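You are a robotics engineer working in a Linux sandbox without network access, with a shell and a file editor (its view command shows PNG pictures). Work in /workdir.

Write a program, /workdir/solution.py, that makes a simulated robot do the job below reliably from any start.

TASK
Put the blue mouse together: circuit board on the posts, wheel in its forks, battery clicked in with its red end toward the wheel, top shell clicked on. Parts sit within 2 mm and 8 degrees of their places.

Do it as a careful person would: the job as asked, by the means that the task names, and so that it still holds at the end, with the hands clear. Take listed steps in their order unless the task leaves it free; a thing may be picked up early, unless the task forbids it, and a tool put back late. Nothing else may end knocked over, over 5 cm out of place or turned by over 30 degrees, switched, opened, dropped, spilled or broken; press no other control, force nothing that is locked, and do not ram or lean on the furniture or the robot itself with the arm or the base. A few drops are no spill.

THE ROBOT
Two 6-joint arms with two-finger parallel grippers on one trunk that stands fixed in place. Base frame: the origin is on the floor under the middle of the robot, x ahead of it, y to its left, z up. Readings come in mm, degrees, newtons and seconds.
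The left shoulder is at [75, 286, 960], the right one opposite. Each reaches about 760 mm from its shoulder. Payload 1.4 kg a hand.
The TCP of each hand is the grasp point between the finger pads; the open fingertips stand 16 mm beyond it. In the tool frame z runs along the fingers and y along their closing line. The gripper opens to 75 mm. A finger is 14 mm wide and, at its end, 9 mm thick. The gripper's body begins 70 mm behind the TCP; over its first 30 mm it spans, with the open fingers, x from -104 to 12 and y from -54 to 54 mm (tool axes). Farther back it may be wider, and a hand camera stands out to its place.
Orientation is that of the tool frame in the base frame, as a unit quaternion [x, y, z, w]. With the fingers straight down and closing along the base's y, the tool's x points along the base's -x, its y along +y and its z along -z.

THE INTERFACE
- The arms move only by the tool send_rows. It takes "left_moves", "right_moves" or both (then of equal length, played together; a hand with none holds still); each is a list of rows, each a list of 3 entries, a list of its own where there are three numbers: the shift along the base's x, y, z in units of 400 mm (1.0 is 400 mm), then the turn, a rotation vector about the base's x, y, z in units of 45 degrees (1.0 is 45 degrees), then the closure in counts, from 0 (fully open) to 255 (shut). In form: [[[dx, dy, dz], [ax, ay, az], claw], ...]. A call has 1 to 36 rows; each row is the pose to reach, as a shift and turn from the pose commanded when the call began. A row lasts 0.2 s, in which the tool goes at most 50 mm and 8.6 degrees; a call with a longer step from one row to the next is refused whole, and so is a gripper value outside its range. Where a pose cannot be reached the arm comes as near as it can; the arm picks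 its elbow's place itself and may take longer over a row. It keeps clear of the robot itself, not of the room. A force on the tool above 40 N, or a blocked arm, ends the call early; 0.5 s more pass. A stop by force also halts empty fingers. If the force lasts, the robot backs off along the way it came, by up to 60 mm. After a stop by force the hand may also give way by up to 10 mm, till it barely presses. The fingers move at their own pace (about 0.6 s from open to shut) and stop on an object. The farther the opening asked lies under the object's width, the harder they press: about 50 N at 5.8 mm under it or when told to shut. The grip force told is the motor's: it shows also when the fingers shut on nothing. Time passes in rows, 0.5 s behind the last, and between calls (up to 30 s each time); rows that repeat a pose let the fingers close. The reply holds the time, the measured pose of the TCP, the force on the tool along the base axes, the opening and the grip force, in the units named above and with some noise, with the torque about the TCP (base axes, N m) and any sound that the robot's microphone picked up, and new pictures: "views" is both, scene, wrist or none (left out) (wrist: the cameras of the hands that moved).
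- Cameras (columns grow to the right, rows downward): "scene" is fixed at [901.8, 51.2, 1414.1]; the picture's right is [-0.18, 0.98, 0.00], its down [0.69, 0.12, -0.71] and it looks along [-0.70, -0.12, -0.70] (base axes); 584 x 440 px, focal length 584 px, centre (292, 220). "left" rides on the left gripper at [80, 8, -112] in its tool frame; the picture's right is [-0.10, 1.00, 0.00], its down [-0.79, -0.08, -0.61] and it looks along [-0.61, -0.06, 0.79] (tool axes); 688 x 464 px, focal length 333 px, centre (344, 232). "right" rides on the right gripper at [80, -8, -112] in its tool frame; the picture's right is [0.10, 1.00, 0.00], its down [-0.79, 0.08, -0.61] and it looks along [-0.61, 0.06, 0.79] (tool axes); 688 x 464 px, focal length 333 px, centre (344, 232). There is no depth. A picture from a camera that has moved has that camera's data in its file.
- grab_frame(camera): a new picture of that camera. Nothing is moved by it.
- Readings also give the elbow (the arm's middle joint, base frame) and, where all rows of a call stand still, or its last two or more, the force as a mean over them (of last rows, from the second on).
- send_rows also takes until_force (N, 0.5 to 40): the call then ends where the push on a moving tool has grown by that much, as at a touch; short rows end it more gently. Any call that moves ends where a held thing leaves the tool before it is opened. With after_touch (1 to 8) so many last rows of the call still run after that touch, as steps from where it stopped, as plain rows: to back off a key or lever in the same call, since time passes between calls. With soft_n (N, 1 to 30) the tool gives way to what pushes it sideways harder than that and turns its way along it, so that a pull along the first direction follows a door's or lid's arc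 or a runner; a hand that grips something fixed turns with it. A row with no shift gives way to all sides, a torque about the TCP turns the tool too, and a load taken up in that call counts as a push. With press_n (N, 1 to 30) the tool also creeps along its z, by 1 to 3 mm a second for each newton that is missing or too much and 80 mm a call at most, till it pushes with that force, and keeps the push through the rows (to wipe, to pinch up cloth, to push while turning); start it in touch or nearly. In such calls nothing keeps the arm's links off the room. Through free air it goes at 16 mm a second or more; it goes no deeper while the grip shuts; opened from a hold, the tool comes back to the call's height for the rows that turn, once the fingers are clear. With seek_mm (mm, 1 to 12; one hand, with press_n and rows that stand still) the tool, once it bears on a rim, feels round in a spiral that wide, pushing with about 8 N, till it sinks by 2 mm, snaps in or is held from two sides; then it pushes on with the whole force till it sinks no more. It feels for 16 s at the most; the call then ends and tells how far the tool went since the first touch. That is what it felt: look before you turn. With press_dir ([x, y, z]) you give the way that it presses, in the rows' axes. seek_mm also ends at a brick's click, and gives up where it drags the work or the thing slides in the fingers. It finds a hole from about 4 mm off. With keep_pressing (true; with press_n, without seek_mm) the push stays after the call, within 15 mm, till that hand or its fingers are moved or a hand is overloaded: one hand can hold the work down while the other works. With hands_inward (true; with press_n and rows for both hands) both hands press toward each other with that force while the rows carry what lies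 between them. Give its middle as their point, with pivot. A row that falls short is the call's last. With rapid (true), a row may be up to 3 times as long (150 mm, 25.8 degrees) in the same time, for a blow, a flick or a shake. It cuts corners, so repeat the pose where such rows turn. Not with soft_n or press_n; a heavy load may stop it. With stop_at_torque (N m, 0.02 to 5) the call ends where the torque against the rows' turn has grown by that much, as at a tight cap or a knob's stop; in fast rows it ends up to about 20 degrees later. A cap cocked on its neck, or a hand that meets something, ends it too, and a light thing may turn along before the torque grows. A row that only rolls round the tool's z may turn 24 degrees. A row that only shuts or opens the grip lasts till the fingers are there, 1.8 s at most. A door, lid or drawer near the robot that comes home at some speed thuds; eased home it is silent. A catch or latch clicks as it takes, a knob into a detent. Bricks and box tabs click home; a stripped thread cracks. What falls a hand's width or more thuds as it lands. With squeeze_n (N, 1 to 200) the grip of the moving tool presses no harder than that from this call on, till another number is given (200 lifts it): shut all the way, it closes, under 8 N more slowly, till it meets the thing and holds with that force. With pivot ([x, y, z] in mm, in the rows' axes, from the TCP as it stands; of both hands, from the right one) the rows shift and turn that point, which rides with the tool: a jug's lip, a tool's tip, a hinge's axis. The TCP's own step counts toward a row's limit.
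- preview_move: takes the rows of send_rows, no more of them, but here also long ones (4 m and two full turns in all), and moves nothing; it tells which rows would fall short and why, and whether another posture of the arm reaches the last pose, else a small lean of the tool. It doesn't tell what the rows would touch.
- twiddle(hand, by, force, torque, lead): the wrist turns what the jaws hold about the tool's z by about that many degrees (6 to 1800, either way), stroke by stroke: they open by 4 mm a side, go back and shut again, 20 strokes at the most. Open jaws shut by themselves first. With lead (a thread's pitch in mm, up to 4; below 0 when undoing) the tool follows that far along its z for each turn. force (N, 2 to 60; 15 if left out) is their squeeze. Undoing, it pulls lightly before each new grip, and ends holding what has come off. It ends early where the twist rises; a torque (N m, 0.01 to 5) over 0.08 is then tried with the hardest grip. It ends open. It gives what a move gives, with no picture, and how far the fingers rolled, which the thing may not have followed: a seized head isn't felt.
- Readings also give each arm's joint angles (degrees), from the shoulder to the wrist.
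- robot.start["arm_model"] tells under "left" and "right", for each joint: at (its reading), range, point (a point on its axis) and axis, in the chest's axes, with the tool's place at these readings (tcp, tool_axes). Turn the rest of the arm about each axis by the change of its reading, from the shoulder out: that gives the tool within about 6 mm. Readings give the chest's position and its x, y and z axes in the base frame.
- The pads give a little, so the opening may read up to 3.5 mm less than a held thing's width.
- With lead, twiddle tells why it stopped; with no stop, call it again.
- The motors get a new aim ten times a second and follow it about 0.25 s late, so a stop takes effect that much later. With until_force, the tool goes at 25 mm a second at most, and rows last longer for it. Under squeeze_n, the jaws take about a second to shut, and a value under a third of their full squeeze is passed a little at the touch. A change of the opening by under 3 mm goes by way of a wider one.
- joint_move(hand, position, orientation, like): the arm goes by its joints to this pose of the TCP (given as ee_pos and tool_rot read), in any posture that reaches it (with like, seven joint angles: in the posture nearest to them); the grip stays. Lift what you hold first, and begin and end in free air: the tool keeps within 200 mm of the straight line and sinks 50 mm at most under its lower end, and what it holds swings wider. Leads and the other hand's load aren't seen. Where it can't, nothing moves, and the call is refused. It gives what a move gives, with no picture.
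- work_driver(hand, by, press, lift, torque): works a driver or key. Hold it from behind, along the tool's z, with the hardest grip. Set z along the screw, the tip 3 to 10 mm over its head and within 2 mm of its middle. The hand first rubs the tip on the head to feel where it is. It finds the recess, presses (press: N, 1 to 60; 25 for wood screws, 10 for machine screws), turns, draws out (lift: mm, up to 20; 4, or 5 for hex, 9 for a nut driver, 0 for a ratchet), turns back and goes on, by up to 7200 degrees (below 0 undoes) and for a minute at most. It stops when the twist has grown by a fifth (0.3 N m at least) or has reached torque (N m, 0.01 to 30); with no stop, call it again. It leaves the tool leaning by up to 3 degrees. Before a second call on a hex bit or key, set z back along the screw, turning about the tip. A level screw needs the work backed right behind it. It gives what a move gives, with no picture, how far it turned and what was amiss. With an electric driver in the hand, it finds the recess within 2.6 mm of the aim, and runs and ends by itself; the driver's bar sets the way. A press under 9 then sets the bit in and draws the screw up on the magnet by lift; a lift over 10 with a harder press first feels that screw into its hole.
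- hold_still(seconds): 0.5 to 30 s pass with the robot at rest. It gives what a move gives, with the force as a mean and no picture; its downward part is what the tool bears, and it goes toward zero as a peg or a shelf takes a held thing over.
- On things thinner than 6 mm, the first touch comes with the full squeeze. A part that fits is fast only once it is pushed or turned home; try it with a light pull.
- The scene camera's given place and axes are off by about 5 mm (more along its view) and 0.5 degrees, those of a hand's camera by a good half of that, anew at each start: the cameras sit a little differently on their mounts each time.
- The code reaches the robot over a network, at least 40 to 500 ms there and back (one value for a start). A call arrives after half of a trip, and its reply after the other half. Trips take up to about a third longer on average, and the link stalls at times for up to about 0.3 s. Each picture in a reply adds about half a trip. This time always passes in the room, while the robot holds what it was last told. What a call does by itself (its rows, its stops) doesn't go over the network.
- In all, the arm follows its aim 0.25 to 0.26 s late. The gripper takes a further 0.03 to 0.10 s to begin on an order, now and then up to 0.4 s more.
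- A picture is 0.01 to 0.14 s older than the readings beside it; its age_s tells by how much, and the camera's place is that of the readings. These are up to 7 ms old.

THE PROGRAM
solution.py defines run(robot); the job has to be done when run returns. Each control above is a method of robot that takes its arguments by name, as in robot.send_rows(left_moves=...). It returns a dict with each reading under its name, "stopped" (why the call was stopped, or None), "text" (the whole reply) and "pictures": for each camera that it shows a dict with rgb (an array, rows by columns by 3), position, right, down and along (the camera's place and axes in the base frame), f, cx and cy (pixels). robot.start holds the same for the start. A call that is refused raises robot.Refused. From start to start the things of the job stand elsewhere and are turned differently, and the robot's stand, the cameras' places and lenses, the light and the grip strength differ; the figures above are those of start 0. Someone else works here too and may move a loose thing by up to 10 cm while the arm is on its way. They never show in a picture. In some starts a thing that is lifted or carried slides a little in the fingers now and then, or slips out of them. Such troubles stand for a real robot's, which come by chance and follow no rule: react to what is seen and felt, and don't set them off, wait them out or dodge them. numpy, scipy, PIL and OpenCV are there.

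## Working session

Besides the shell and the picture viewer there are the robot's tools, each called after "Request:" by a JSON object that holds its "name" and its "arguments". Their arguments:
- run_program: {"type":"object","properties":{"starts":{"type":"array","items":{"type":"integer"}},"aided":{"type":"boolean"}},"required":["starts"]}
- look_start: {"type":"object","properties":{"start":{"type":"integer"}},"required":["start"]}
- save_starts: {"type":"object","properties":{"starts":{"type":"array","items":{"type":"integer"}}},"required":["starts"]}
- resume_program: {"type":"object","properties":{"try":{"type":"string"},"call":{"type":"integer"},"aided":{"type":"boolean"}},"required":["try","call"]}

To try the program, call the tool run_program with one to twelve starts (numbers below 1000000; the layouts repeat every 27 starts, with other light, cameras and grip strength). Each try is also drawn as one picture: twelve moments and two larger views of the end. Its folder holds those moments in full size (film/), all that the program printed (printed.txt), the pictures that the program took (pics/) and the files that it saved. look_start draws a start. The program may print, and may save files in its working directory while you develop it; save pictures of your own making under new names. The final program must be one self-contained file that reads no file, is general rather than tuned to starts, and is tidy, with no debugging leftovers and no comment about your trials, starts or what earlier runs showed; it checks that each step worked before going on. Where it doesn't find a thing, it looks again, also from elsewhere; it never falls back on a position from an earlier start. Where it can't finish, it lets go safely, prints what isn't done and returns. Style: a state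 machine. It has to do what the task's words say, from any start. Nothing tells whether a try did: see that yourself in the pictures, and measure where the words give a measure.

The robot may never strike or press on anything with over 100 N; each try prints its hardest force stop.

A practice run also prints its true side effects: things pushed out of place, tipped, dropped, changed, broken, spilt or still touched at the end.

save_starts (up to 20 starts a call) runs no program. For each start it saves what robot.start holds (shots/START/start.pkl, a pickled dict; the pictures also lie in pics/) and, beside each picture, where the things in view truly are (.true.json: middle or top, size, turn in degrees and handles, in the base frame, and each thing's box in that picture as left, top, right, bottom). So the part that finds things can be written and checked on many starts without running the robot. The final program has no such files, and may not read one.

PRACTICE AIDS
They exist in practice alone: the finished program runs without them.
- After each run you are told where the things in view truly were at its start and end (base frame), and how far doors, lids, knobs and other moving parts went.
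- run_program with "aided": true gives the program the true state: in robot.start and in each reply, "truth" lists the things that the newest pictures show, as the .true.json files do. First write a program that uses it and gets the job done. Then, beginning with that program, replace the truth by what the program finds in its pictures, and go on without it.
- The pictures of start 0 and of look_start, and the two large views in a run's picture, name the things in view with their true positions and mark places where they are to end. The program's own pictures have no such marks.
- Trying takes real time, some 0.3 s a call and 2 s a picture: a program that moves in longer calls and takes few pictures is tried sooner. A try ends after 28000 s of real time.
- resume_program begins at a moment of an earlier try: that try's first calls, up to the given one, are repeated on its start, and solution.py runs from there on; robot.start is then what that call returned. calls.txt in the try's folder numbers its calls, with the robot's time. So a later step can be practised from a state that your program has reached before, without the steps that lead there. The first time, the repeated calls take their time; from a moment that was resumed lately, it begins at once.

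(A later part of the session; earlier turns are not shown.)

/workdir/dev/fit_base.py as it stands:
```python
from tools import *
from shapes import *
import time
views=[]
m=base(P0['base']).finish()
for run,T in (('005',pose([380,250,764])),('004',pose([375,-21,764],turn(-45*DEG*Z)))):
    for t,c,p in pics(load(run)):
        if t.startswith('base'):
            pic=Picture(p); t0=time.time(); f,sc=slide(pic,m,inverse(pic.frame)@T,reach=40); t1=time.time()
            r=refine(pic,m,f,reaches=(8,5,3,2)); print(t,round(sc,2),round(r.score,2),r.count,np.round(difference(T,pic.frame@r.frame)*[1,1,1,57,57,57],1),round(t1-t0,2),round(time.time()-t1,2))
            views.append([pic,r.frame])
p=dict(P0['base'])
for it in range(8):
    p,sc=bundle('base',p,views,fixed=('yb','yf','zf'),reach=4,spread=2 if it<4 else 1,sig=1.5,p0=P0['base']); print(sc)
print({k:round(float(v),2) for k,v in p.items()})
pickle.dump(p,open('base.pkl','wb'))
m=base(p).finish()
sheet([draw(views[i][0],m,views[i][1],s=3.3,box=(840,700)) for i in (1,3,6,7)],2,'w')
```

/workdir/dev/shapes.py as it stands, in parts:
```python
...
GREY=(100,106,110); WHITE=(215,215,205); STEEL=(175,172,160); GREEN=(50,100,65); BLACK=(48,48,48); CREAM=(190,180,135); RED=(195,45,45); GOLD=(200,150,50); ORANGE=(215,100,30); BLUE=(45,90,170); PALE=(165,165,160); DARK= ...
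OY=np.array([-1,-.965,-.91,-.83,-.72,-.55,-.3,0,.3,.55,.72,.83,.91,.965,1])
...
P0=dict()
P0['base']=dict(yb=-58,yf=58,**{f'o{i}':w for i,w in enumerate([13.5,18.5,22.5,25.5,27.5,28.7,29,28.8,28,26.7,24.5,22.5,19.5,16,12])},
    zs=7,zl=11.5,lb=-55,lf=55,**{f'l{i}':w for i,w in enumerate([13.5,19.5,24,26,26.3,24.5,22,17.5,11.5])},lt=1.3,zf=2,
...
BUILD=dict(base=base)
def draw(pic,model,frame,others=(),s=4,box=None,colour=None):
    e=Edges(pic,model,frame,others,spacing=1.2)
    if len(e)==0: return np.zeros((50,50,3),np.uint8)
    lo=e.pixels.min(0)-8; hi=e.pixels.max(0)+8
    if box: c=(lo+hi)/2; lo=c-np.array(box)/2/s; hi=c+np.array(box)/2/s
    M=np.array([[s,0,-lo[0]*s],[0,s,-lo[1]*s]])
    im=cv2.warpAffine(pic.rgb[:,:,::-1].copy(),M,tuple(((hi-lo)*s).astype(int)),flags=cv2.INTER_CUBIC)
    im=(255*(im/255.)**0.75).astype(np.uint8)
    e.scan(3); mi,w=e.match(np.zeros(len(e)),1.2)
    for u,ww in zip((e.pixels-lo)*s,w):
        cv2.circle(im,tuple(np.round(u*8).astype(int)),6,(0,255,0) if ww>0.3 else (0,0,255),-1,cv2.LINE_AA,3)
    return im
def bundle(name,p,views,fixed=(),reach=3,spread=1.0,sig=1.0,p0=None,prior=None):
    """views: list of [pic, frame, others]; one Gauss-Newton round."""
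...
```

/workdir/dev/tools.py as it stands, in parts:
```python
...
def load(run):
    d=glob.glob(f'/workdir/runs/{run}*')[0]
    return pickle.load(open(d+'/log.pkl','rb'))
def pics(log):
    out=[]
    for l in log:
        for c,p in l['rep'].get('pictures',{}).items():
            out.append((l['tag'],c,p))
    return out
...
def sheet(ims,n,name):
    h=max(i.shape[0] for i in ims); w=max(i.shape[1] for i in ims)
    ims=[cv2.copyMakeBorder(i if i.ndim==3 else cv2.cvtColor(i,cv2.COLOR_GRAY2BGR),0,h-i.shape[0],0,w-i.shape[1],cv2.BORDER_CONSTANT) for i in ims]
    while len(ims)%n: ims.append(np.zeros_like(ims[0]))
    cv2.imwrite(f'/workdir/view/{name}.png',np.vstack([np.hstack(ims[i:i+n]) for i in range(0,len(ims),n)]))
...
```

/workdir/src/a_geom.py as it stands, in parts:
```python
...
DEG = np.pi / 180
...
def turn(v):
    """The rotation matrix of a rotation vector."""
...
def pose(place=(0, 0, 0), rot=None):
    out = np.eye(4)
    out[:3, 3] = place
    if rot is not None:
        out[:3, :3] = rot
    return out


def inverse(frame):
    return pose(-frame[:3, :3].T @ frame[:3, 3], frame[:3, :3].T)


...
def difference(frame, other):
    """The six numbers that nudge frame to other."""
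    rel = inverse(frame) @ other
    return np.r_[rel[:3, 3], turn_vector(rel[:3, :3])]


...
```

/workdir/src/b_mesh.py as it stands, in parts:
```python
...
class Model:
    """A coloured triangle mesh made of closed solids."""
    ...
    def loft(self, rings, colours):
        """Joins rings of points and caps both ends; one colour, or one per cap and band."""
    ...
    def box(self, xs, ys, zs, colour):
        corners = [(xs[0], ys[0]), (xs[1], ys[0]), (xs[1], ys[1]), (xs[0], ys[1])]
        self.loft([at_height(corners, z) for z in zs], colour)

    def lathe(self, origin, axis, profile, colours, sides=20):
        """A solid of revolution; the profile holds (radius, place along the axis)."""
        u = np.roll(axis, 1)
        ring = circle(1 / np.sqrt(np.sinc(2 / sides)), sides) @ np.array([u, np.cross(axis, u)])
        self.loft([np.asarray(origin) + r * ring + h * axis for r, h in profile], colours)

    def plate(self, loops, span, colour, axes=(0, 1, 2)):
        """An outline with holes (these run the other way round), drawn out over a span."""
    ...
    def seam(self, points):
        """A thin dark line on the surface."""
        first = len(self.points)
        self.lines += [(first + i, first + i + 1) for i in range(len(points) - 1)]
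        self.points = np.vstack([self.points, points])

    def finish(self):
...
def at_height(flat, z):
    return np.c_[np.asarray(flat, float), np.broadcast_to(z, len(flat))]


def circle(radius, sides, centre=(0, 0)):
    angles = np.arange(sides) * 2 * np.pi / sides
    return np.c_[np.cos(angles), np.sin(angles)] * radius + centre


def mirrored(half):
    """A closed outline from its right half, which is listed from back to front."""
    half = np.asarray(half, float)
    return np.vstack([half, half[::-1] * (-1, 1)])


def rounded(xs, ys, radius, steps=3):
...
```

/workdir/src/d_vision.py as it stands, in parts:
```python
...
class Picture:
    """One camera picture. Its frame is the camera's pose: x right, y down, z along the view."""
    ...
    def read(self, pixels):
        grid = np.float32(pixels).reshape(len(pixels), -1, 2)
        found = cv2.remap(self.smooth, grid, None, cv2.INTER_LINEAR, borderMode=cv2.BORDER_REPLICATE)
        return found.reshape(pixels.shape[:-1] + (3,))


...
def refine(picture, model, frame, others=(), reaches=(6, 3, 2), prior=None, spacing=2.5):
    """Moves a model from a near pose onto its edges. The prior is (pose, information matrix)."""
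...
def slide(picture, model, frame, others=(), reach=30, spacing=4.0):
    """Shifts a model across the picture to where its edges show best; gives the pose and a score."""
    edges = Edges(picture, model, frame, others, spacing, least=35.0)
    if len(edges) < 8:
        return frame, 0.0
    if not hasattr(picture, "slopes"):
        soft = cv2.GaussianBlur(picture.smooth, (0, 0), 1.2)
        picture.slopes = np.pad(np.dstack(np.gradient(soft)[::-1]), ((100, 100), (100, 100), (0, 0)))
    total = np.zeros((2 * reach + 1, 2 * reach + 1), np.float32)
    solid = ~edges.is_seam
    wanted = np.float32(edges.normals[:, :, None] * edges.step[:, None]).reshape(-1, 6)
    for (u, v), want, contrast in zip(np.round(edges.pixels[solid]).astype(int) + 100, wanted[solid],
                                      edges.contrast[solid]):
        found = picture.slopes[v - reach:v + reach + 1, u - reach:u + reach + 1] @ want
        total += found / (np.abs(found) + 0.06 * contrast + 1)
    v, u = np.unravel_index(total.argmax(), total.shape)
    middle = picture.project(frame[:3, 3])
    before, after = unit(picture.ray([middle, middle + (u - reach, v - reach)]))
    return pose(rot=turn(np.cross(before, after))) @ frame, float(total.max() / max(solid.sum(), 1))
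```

View /workdir/view/w.png

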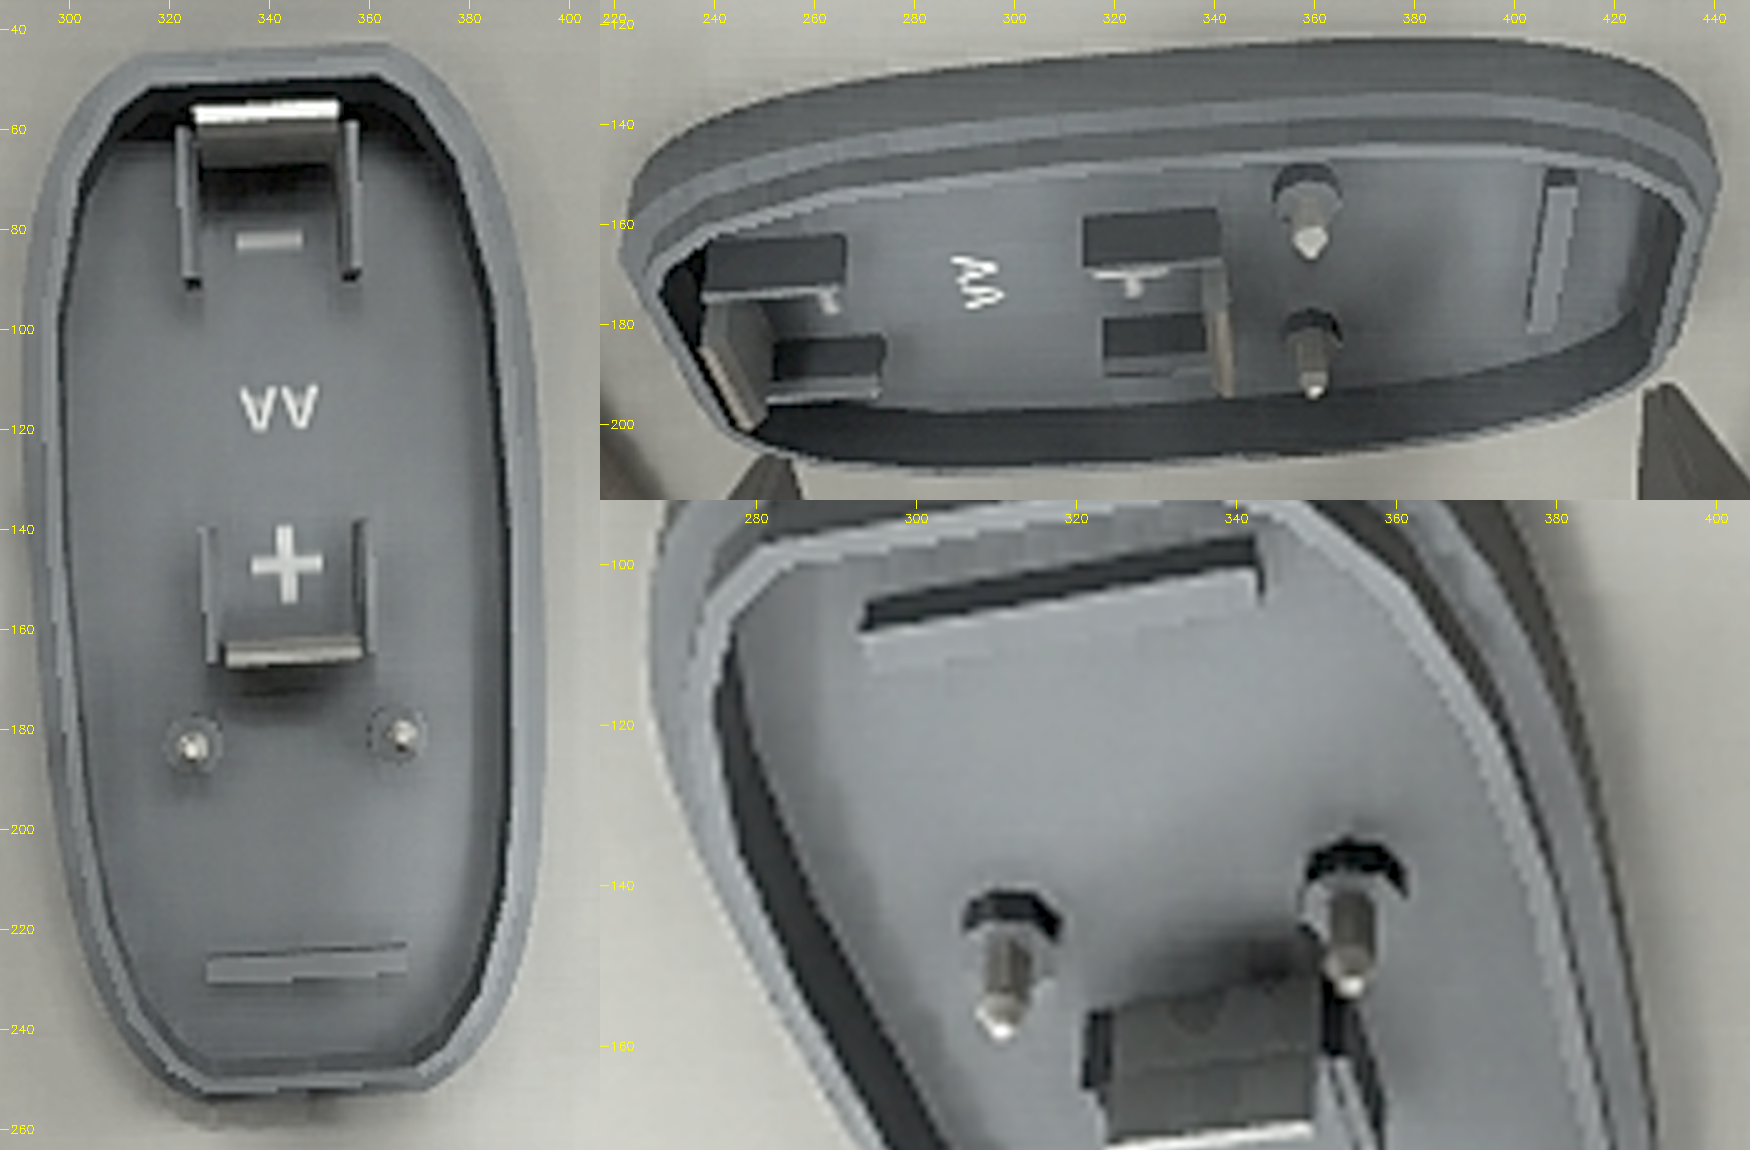

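```bash
cd /workdir/dev; sed -i 's/np.gradient(soft)\[::-1\]/np.gradient(soft, axis=(1, 0))/' ../src/d_vision.py; python3 fit_base.py
```

```text
base_-100_25 0.31 0.26 866 [ -1.6 -19.1   2.6  -6.  -14.1  -0.1] 0.16 0.15
base_-100_-25 0.33 0.48 724 [ 4.9  0.8 10.7  1.2 -3.6 -2. ] 0.11 0.12
base_-50_0 0.17 0.29 751 [ 5.  -6.3  5.2 -0.3 -5.7 -2.2] 0.12 0.14
base_0_-25 0.51 0.46 836 [ 5.2 -6.6 15.6  4.9 -4.2  5.8] 0.12 0.14
base_45_0 0.35 0.4 947 [ 7.3 -0.3  2.1  4.2 -4.8  0.9] 0.12 0.15
base_90_25 0.29 0.43 718 [ 2.1 10.2  5.9 10.4 -4.7 -2. ] 0.11 0.12
base_90_-25 0.31 0.34 789 [ 1.1 -5.1  3.3 -0.8 -2.  -0.2] 0.11 0.11
base0 0.34 0.37 832 [-6.8  5.2 -1.9  5.2 -2.8  2.5] 0.15 0.16
base-45 0.35 0.35 929 [-2.9  3.7 -3.5  3.9 -1.6  1.9] 0.13 0.13
base-70 0.3 0.33 885 [-5.5  1.2 -2.4  6.2 -2.4  3. ] 0.14 0.15
base0 0.34 0.38 821 [-7.1  5.3 -1.5  4.9 -2.7  2.4] 0.13 0.14
base45 0.28 0.29 785 [-9.8  6.5 -0.2  5.1 -2.2  1.9] 0.11 0.11
base90 0.25 0.34 871 [-14.9  10.   -3.5  10.3   2.1  -0.8] 0.12 0.14
base135 0.22 0.21 922 [-10.7   8.1   5.5   2.2   4.4   1.9] 0.12 0.13
0.4945779344555604
0.5594309803836416
0.6208626763213451
0.633486315265657
0.5504004364929529
0.5508894608455892
0.5514084484478067
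0.5505351973286329
{'yb': -58.0, 'yf': 58.0, 'o0': 13.11, 'o1': 16.77, 'o2': 20.19, 'o3': 23.15, 'o4': 25.64, 'o5': 27.7, 'o6': 28.75, 'o7': 28.91, 'o8': 28.77, 'o9': 27.67, 'o10': 25.59, 'o11': 23.15, 'o12': 20.18, 'o13': 16.78, 'o14': 12.97, 'zs': 7.18, 'zl': 10.99, 'lb': -55.09, 'lf': 55.1, 'l0': 12.78, 'l1': 18.76, 'l2': 23.15, 'l3': 25.44, 'l4': 26.12, 'l5': 25.62, 'l6': 23.05, 'l7': 18.78, 'l8': 12.79, 'lt': 1.36, 'zf': 2.0, 'px': 11.95, 'py': 15.03, 'sr': 3.34, 'sz': 5.2, 'pr': 1.49, 'pz': 10.18, 'tz': 12.31, 'ex': 11.86, 'e0': 40.53, 'e1': 46.26, 'ez': 5.05, 'wx0': 8.44, 'wx1': 9.62, 'wz': 9.72, 'r0': -49.77, 'r1': -35.05, 'f0': -9.15, 'f1': 5.52, 'cx': 7.28, 'cz': 15.08, 'cr0': -50.31, 'cr1': -48.86, 'cf0': 3.06, 'cf1': 5.86, 'plus': -4.9, 'pl': 4.17, 'pw': 0.91, 'minus': -39.95, 'ml': 3.71, 'mw': 0.83, 'taper': -0.22}
```

View /workdir/view/w.png

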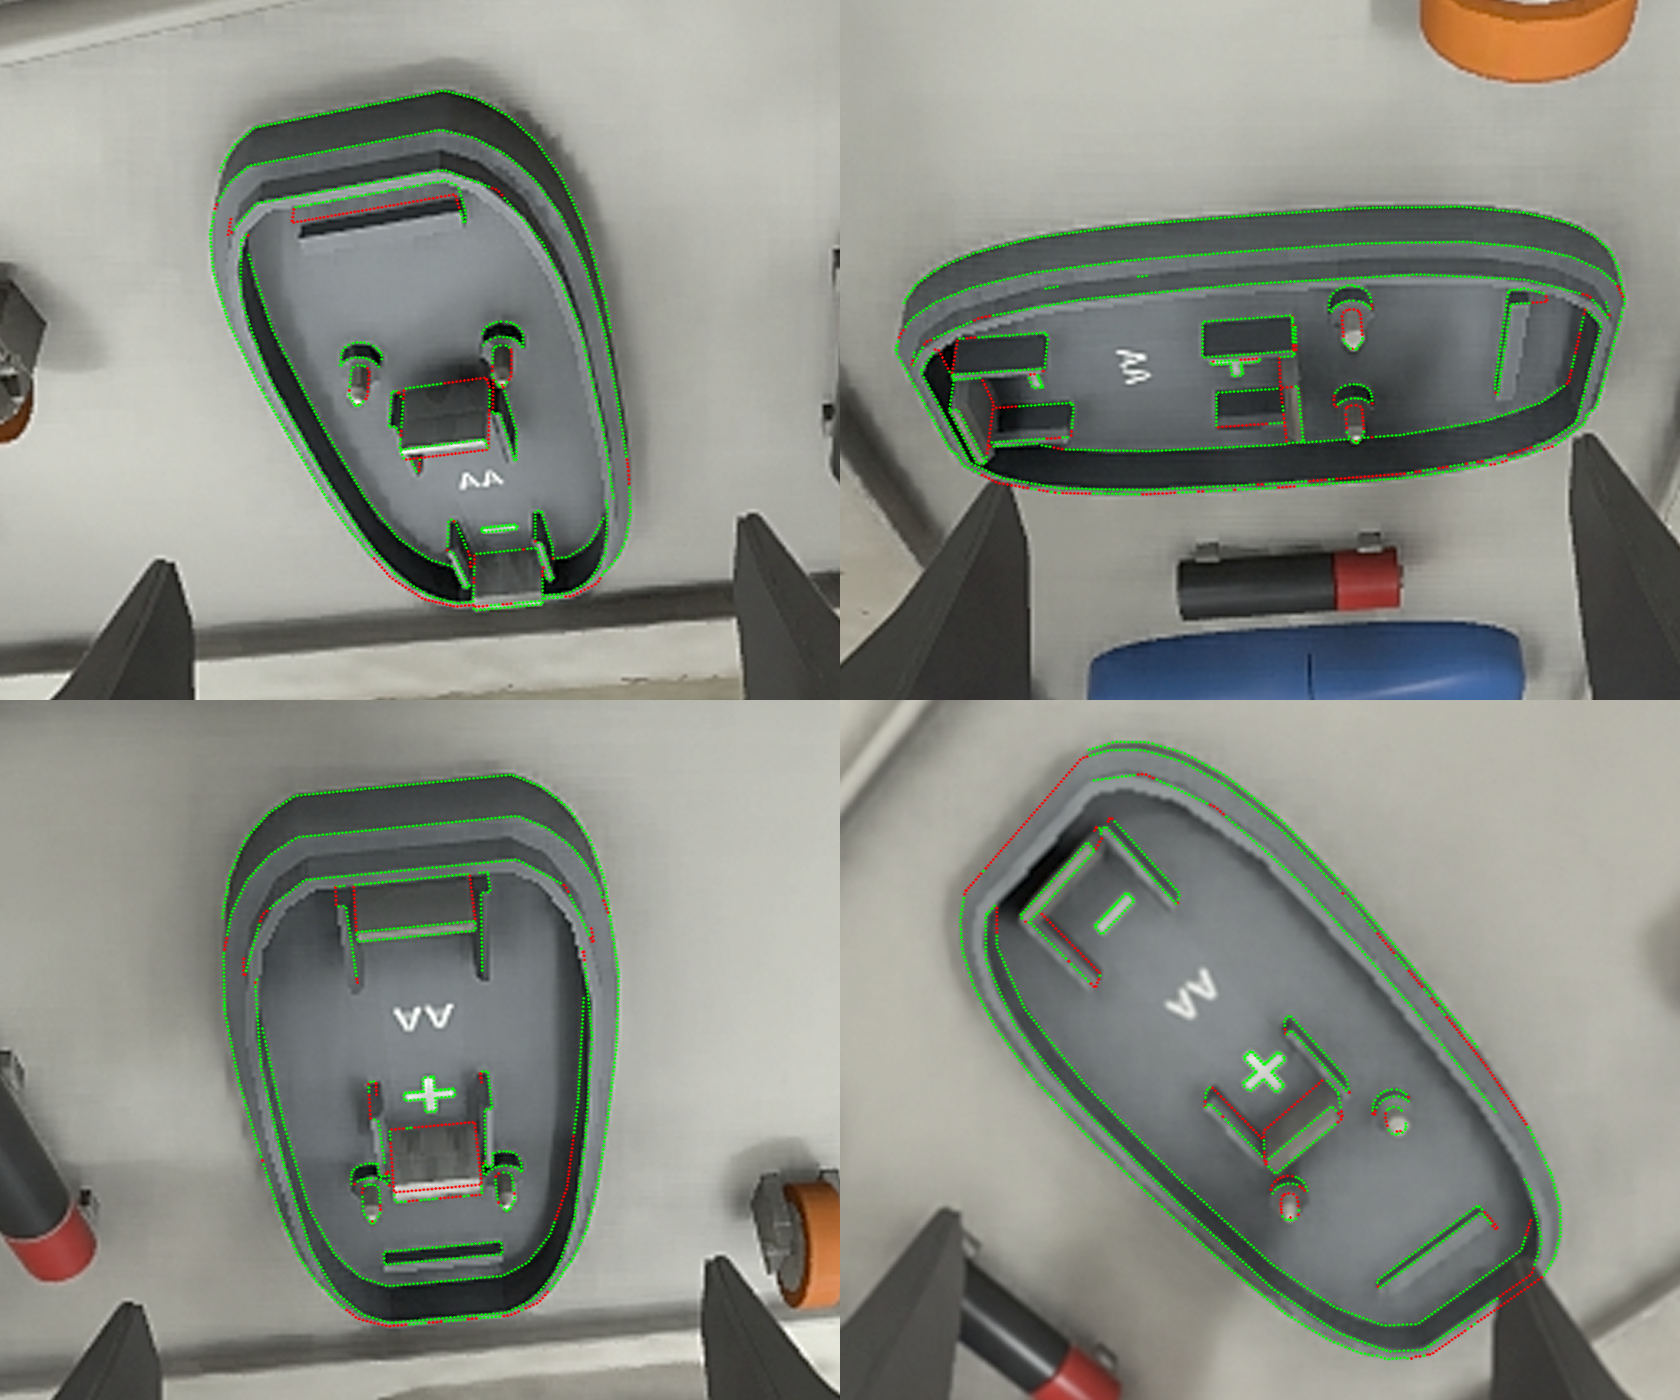

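```bash
cd /workdir/dev; python3 - <<'EOF'
s=open('shapes.py').read()
a=s.index("P0['base']"); b=s.index("def draw(")
new='''
def half_width(y,W,L,n): return W*(1-np.abs(y/L)**n)**(1/n)
P0['base']=dict(ye=58,W=29,L=59.7,n=3.1,zs=7,zl=11,le=55.1,**{f'l{i}':w for i,w in enumerate([12.8,18.8,23.1,25.5,26.1])},s1=50.6,s2=40.7,s3=24.8,lt=1.3,zf=2,
    px=12,py=15,sr=3.3,sz=5,pr=1.5,pz=10.2,tz=12.3,ex=12,e0=40.5,e1=43.5,ez=5,
    wx0=8.4,wx1=9.6,wz=9.7,r0=-49.8,r1=-35,f0=-9.2,f1=5.5,cx=7.3,cz=15.5,cr0=-50.3,cr1=-48.6,cf0=3.5,cf1=5.5,
    plus=-5,pl=4.1,pw=0.9,minus=-40,ml=3.8,mw=0.85)
def base(p):
    m=Model()
    y=OY*p['ye']; o=mirrored(np.c_[half_width(y,p['W'],p['L'],p['n']),y])
    def lip(ins):
        q=np.array([(p['l0']-.4*ins,p['le']-ins),(p['l1']-.85*ins,p['s1']-.5*ins),(p['l2']-ins,p['s2']-.25*ins),(p['l3']-ins,p['s3'])])
        return mirrored(np.vstack([q*(1,-1),[(p['l4']-ins,0)],q[::-1]]))
    l,li=lip(0),lip(p['lt'])
    oi=o*[(29-3.5)/29,(58-3.6)/58]
    m.loft([at_height(o,0),at_height(o,p['zs']),at_height(oi,p['zs']),at_height(oi,1)],GREY)
    m.loft([at_height(l,1.2),at_height(l,p['zl']),at_height(li,p['zl']),at_height(li,p['zf'])],GREY)
    zf=p['zf']
    for s in (-1,1):
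        m.lathe((s*p['px'],p['py'],0),Z,[(p['sr'],zf),(p['sr'],p['sz'])],GREY,12)
        m.lathe((s*p['px'],p['py'],0),Z,[(p['pr'],p['sz']),(p['pr'],p['pz']),(0.3,p['tz'])],[DULL,DULL,STEEL,STEEL],10)
        for a,b in (('r0','r1'),('f0','f1')):
            m.box((s*p['wx0'],s*p['wx1']),(p[a],p[b]),(zf,p['wz']),GREY)
    m.box((-p['ex'],p['ex']),(p['e0'],p['e1']),(zf,p['ez']),GREY)
    m.box((-p['cx'],p['cx']),(p['cr0'],p['cr1']),(zf,p['cz']),[DULL,DULL,STEEL])
    m.box((-p['cx'],p['cx']),(p['cf0'],p['cf1']),(zf,p['cz']),[DULL,DULL,STEEL])
    z=(zf,zf+0.1)
    m.box((-p['pl'],p['pl']),(p['plus']-p['pw'],p['plus']+p['pw']),z,WHITE)
    m.box((-p['pw'],p['pw']),(p['plus']-p['pl'],p['plus']+p['pl']),z,WHITE)
    m.box((-p['ml'],p['ml']),(p['minus']-p['mw'],p['minus']+p['mw']),z,WHITE)
    return m
DULL=(120,120,116)
P0['board']=dict(w=17.3,yb=-18,yf=18,r=2,t=1.6,hx=12,hy=-12,hr=2.1,cw=5.5,c0=-15.5,c1=-7.5,cz=3.6,gy=-11.5,gr=1.6,
   sx0=11,sx1=17,s0=2,s1=15,sz=7.5,bx=14,bw=1.5,b0=10.5,b1=12,bz=8.3,fx0=5,fx1=8.3,fy=5.5,fl=5.3,fz=17.5,nw=1.8,nz=13,vw=3.6,vz=15.5)
def board(p):
    m=Model()
    m.plate([rounded((-p['w'],p['w']),(p['yb'],p['yf']),p['r'])]+[circle(p['hr'],12,(s*p['hx'],p['hy']))[::-1] for s in (-1,1)],(0,p['t']),GREEN)
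    m.box((-p['cw'],p['cw']),(p['c0'],p['c1']),(p['t'],p['cz']),BLACK)
    m.lathe((0,p['gy'],0),Z,[(p['gr'],p['cz']),(p['gr'],p['cz']+.2)],GOLD,12)
    fork=np.array([(-p['fl'],p['t']),(p['fl'],p['t']),(p['fl'],p['nz']),(p['fl'],p['fz']),(p['vw'],p['fz']),(p['nw'],p['vz']),(p['nw'],p['nz']),(-p['nw'],p['nz']),(-p['nw'],p['vz']),(-p['vw'],p['fz']),(-p['fl'],p['fz']),(-p['fl'],p['nz'])])+(p['fy'],0)
    for s in (-1,1):
        m.box((s*p['sx0'],s*p['sx1']),(p['s0'],p['s1']),(p['t'],p['sz']),BLACK)
        m.box((s*p['bx']-p['bw'],s*p['bx']+p['bw']),(p['b0'],p['b1']),(p['sz'],p['bz']),RED)
        m.plate([fork],(s*p['fx0'],s*p['fx1']),CREAM,axes=(1,2,0))
    return m
P0['wheel']=dict(R=12,w=3.5,hr=8.3,hw=4,ar=1.5,al=8.5)
def wheel(p):
    m=Model()
    m.lathe((0,0,0),X,[(p['R'],-p['w']),(p['R'],p['w'])],ORANGE,28)
    for s in (-1,1):
        m.lathe((0,0,0),X,[(p['hr'],s*p['w']),(p['hr'],s*p['hw'])],PALE,20)
        m.lathe((0,0,0),X,[(p['ar'],s*p['hw']),(p['ar'],s*p['al'])],STEEL,10)
    return m
P0['battery']=dict(R=7,y0=-25,y1=10.5,y2=24,nr=2.5,y3=25.3,er=5.8)
def battery(p):
    m=Model()
    m.lathe((0,0,0),Y,[(p['er'],p['y0']-.1),(p['R'],p['y0']),(p['R'],p['y1']),(p['R'],p['y2']),(p['nr'],p['y2']),(p['nr'],p['y3'])],[STEEL,BLACK,BLACK,RED,RED,STEEL,STEEL],24)
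    return m
TY=np.array([-1,-.965,-.91,-.83,-.72,-.55,-.3,0,.3,.55,.72,.83,.91,.965,1])
P0['top']=dict(ye=58,W=29,L=59.7,n=3.1,z0=3,a=2.6,b=2.6,**{f'h{i}':h for i,h in enumerate([10,14,18,21.5,24.5,27,28,27.5,26,23.5,21,18.5,15.5,12,9])},sy=3,sw=4.5,s0=21,s1=44)
def top(p):
    m=Model()
    ys=TY*p['ye']; hs=np.array([p[f'h{i}'] for i in range(len(TY))])
    def hw(y): return half_width(y,p['W'],p['L'],p['n'])
    def height(x,y): return p['z0']+(np.interp(y,ys,hs)-p['z0'])*(1-np.minimum(1,np.abs(x/hw(y)))**p['a'])**(1/p['b'])
    u=np.cos(np.linspace(0,np.pi,21)); u=np.sign(u)*np.abs(u)**0.8
    def section(y):
        x=np.r_[1,u,-1]*hw(y); z=height(x,y); z[[0,-1]]=0
        return np.c_[x,np.full(len(x),y),z]
    m.loft([section(y) for y in ys],BLUE)
    def on(x,y):
        x,y=np.broadcast_arrays(x,y); return np.c_[x,y,height(x,y)]
    m.seam(section(p['sy'])[1:-1])
    m.seam(on(0,np.linspace(p['sy'],p['s0'],4))); m.seam(on(0,np.linspace(p['s1'],p['ye']-1,4)))
    m.loft([on(np.array([-1,1,1,-1])*p['sw'],y)+np.outer([-.3,-.3,.25,.25],Z) for y in np.linspace(p['s0'],p['s1'],5)],DARK)
    return m
BUILD=dict(base=base,board=board,wheel=wheel,battery=battery,top=top)
'''
open('shapes.py','w').write(s[:a]+new+s[b:])
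EOF
cat > fit_all.py <<'EOF'
from tools import *
from shapes import *
import sys
name=sys.argv[1]
views=[]; tags=[]
m=BUILD[name](P0[name]).finish()
W={'005':dict(base=[380,250,764],wheel=[310,285,777],battery=[452,250,771],top=[515,250,764],board=[256,269,769]),
   '004':dict(base=[375,-21,764],wheel=[350,53,777],battery=[425,-72,771],top=[470,-117,764])}
for run in W:
    if name not in W[run]: continue
    T=pose(W[run][name],turn(-45*DEG*Z*(run=='004')))
    if name=='board': T=pose([256,269,769],turn(27*DEG*Z)@turn(-13*DEG*X))
    for t,c,p in pics(load(run)):
        if t.startswith(name) or (name=='battery' and t.startswith('top') and run=='005'):
            pic=Picture(p); f,sc=slide(pic,m,inverse(pic.frame)@T,reach=45)
            r=refine(pic,m,f,reaches=(8,5,3,3,2),prior=(f,np.diag([1/15**2]*3+[1/.04**2]*3))); print(t,round(sc,2),round(r.score,2),r.count,np.round(difference(T,pic.frame@r.frame)*[1,1,1,57,57,57],1))
            views.append([pic,r.frame]); tags.append(t)
p=dict(P0[name])
fixed=dict(base=('ye','zf'),board=('yb','yf','t'),wheel=('R',),battery=('y0','y2'),top=('ye','W','L','n'))[name]
for it in range(10):
    p,sc=bundle(name,p,views,fixed=fixed,reach=4,spread=2 if it<5 else 1,sig=1.5,p0=P0[name])
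    m=BUILD[name](p).finish()
    if it in (3,6):
        for v in views: v[1]=refine(v[0],m,v[1],reaches=(6,3,2),prior=(v[1],np.diag([1/15**2]*3+[1/.04**2]*3))).frame
print(sc,{k:round(float(v),2) for k,v in p.items()})
pickle.dump((p,[(t,v[0].frame,v[1]) for t,v in zip(tags,views)]),open(name+'.pkl','wb'))
s=dict(base=2,board=4.5,wheel=6,battery=4,top=2)[name]
sheet([draw(v[0],m,v[1],s=s,box=(560,480)) for v in [views[int(i)] for i in sys.argv[2:]] or views[:6]],3,name)
EOF
python3 fit_all.py base | tail -1; python3 fit_all.py board
```

```text
0.5804187780448208 {'ye': 58.0, 'W': 29.06, 'L': 59.48, 'n': 3.2, 'zs': 7.15, 'zl': 10.95, 'le': 55.22, 'l0': 12.38, 'l1': 16.98, 'l2': 21.52, 'l3': 25.23, 'l4': 26.41, 's1': 52.07, 's2': 45.23, 's3': 30.37, 'lt': 1.48, 'zf': 2.0, 'px': 11.98, 'py': 15.01, 'sr': 3.35, 'sz': 5.21, 'pr': 1.53, 'pz': 9.8, 'tz': 12.36, 'ex': 11.91, 'e0': 40.48, 'e1': 43.36, 'ez': 5.09, 'wx0': 8.4, 'wx1': 9.66, 'wz': 9.64, 'r0': -49.79, 'r1': -35.14, 'f0': -9.18, 'f1': 5.45, 'cx': 7.3, 'cz': 15.14, 'cr0': -50.27, 'cr1': -48.81, 'cf0': 3.23, 'cf1': 5.86, 'plus': -4.92, 'pl': 4.17, 'pw': 0.89, 'minus': -39.94, 'ml': 3.69, 'mw': 0.82}
board_-100_25 0.22 0.32 328 [-15.2 -15.8  -2.   -6.6   4.1  -1.2]
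board_-100_-25 0.21 0.43 380 [ 2.1 -6.6  6.9 -6.  -3.3 -2. ]
board_-50_0 0.42 0.39 338 [ -2.  -14.7   0.8  -6.4   1.   -2.8]
board_0_25 0.2 0.19 362 [ 3.9 -5.3  4.9 -2.1 -1.  -2.2]
board_45_0 0.34 0.4 450 [ 4.2 -5.6  6.8 -4.4  0.4 -0.8]
board_90_25 0.3 0.36 339 [ 5.1  7.4  4.5 -3.3 -0.5 -2.3]
0.5142790674522223 {'w': 17.43, 'yb': -18.0, 'yf': 18.0, 'r': 2.14, 't': 1.6, 'hx': 12.02, 'hy': -13.09, 'hr': 2.12, 'cw': 5.48, 'c0': -15.95, 'c1': -8.08, 'cz': 4.14, 'gy': -12.02, 'gr': 1.51, 'sx0': 10.3, 'sx1': 16.16, 's0': 2.61, 's1': 15.41, 'sz': 8.01, 'bx': 13.17, 'bw': 1.48, 'b0': 11.34, 'b1': 12.7, 'bz': 9.03, 'fx0': 4.13, 'fx1': 7.57, 'fy': 6.02, 'fl': 5.01, 'fz': 18.29, 'nw': 1.67, 'nz': 14.01, 'vw': 3.76, 'vz': 15.08}
```

View /workdir/view/board.png

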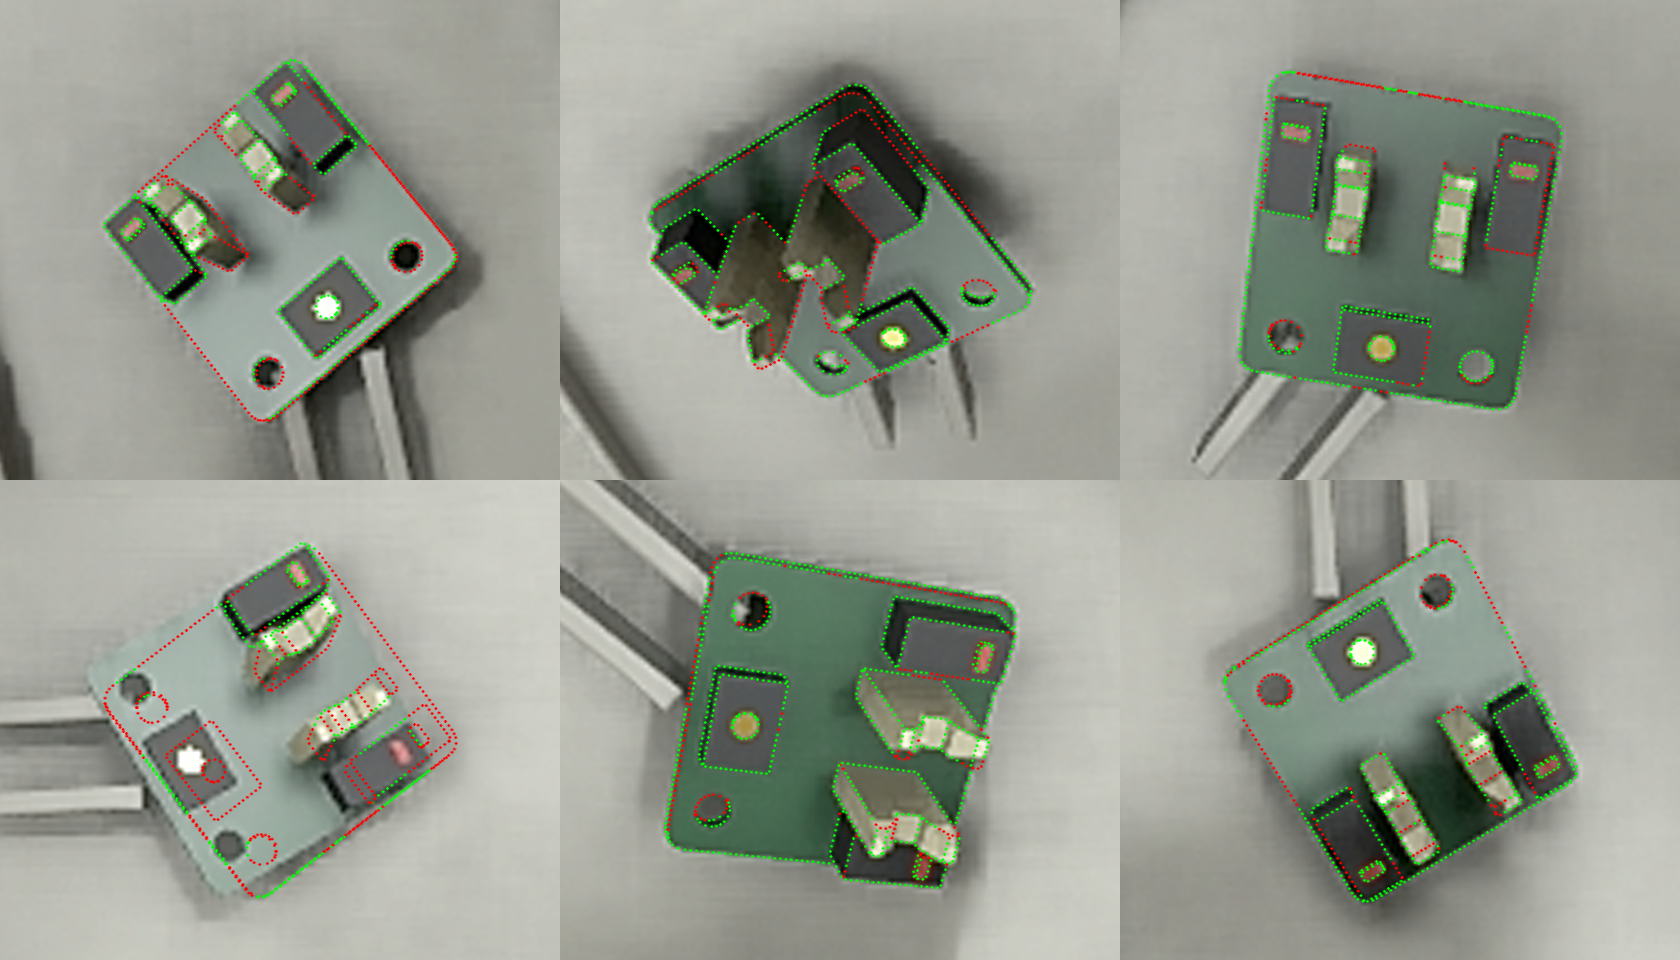

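```bash
cd /workdir/dev; python3 fit_all.py wheel 1 4 5; python3 fit_all.py battery 1 3 6; python3 fit_all.py top 0 1 3 4 6 7; python3 -c "
import cv2,numpy as np
cv2.imwrite('../view/w.png',np.vstack([cv2.imread(f'../view/{n}.png') for n in ('wheel','battery','top')]))"
```

```text
wheel_-100_25 0.5 0.44 76 [ -5.3 -16.3  -0.   -5.2   1.4  -1.4]
wheel_-100_-25 0.29 0.36 91 [ 0.6 -7.4  6.6 -2.8  0.5  0.6]
wheel_-50_0 0.37 0.49 111 [ 5.  -9.4  1.8 -2.8 -2.9 -2.1]
wheel_0_25 0.46 0.38 79 [ 4.2 -4.7 -2.1 -1.3 -1.4 -0.6]
wheel_0_-25 0.41 0.5 139 [ 6.5 -3.7 14.3 -1.  -4.  -2.2]
wheel_45_0 0.45 0.58 114 [ 6.   2.6  4.5  1.1 -3.7 -1.9]
wheel_90_25 0.33 0.25 69 [-0.9 18.1  7.8  5.4  0.  -0.9]
wheel_90_-25 0.34 0.52 73 [ 1.2 -7.   7.8  0.  -1.4 -0.6]
wheel135 0.37 0.34 115 [-18.5   8.5   2.1   2.4   1.6   1.8]
wheel45 0.36 0.27 60 [-10.3   7.3   3.6   1.9   2.1   2.5]
wheel-45 0.46 0.49 119 [-7.8  5.1 -1.2  1.4  0.1  2.5]
0.45536931611382525 {'R': 12.0, 'w': 3.54, 'hr': 8.5, 'hw': 4.47, 'ar': 1.36, 'al': 8.89}
top_-100_25 0.48 0.23 69 [  1.1 -13.1  -6.2  -3.2  -0.7   2.3]
top_-100_-25 0.48 0.54 91 [ 4.5 -2.6  2.3 -1.1 -0.5 -2.1]
top_-50_0 0.36 0.56 147 [ 7.4 -8.8 -1.4 -0.9 -2.4 -2.3]
top_0_-25 0.6 0.69 152 [ 7.6 -2.3  8.6  0.8 -3.8 -1.5]
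top_45_0 0.57 0.66 135 [ 7.6  3.1 -1.7  1.4 -2.5 -2.3]
top_90_25 0.53 0.57 107 [ 1.6  8.  -1.6  1.5 -0.4 -2.4]
top_90_-25 0.55 0.67 139 [ 2.8 -3.5  3.3 -1.6 -0.1 -2. ]
battery135 0.47 0.47 103 [-12.2   9.3  -0.8   4.    2.9   2.2]
battery45 0.33 0.24 105 [-5.6  3.4  7.2  1.9  1.5  2.5]
battery-45 0.69 0.68 71 [-2.8  4.5 -2.   1.1  1.1  2.9]
0.581986136614395 {'R': 6.93, 'y0': -25.0, 'y1': 10.15, 'y2': 24.0, 'nr': 2.6, 'y3': 25.44, 'er': 5.71}
top_-100_25 0.37 0.54 319 [ -1.3 -15.6   5.9  -1.1  -1.8  -2.2]
top_-100_-25 0.48 0.56 252 [ 4.5 -5.6  8.2 -4.6 -1.9 -1.4]
top_-50_0 0.4 0.5 230 [  7.7 -10.3   8.2  -2.3  -4.8  -2.3]
top_0_-25 0.57 0.56 253 [ 6.8 -5.  15.5  0.1 -5.4 -1.4]
top_45_0 0.52 0.58 291 [ 7.7 -1.7  9.2  0.4 -5.7 -1.6]
top_90_25 0.44 0.62 194 [ 2.5  5.4 10.2  1.1 -3.9 -2. ]
top_90_-25 0.33 0.51 166 [ 3.5 -7.6  6.2 -3.3 -1.9 -2. ]
top-45 0.37 0.57 288 [-2.4  3.3  2.7  2.8 -3.8  4. ]
top45 0.44 0.43 180 [-6.6 10.1  0.2  5.4 -0.   3.5]
top135 0.36 0.49 291 [-8.9  9.6  5.4  3.   1.9  3.1]
0.6295043496284232 {'ye': 58.0, 'W': 29.0, 'L': 59.7, 'n': 3.1, 'z0': 5.21, 'a': 2.52, 'b': 3.01, 'h0': 13.87, 'h1': 17.85, 'h2': 19.74, 'h3': 23.9, 'h4': 25.95, 'h5': 27.34, 'h6': 27.14, 'h7': 26.43, 'h8': 24.67, 'h9': 22.36, 'h10': 20.15, 'h11': 17.87, 'h12': 16.22, 'h13': 14.11, 'h14': 11.2, 'sy': 2.01, 'sw': 4.36, 's0': 21.0, 's1': 46.65}
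```

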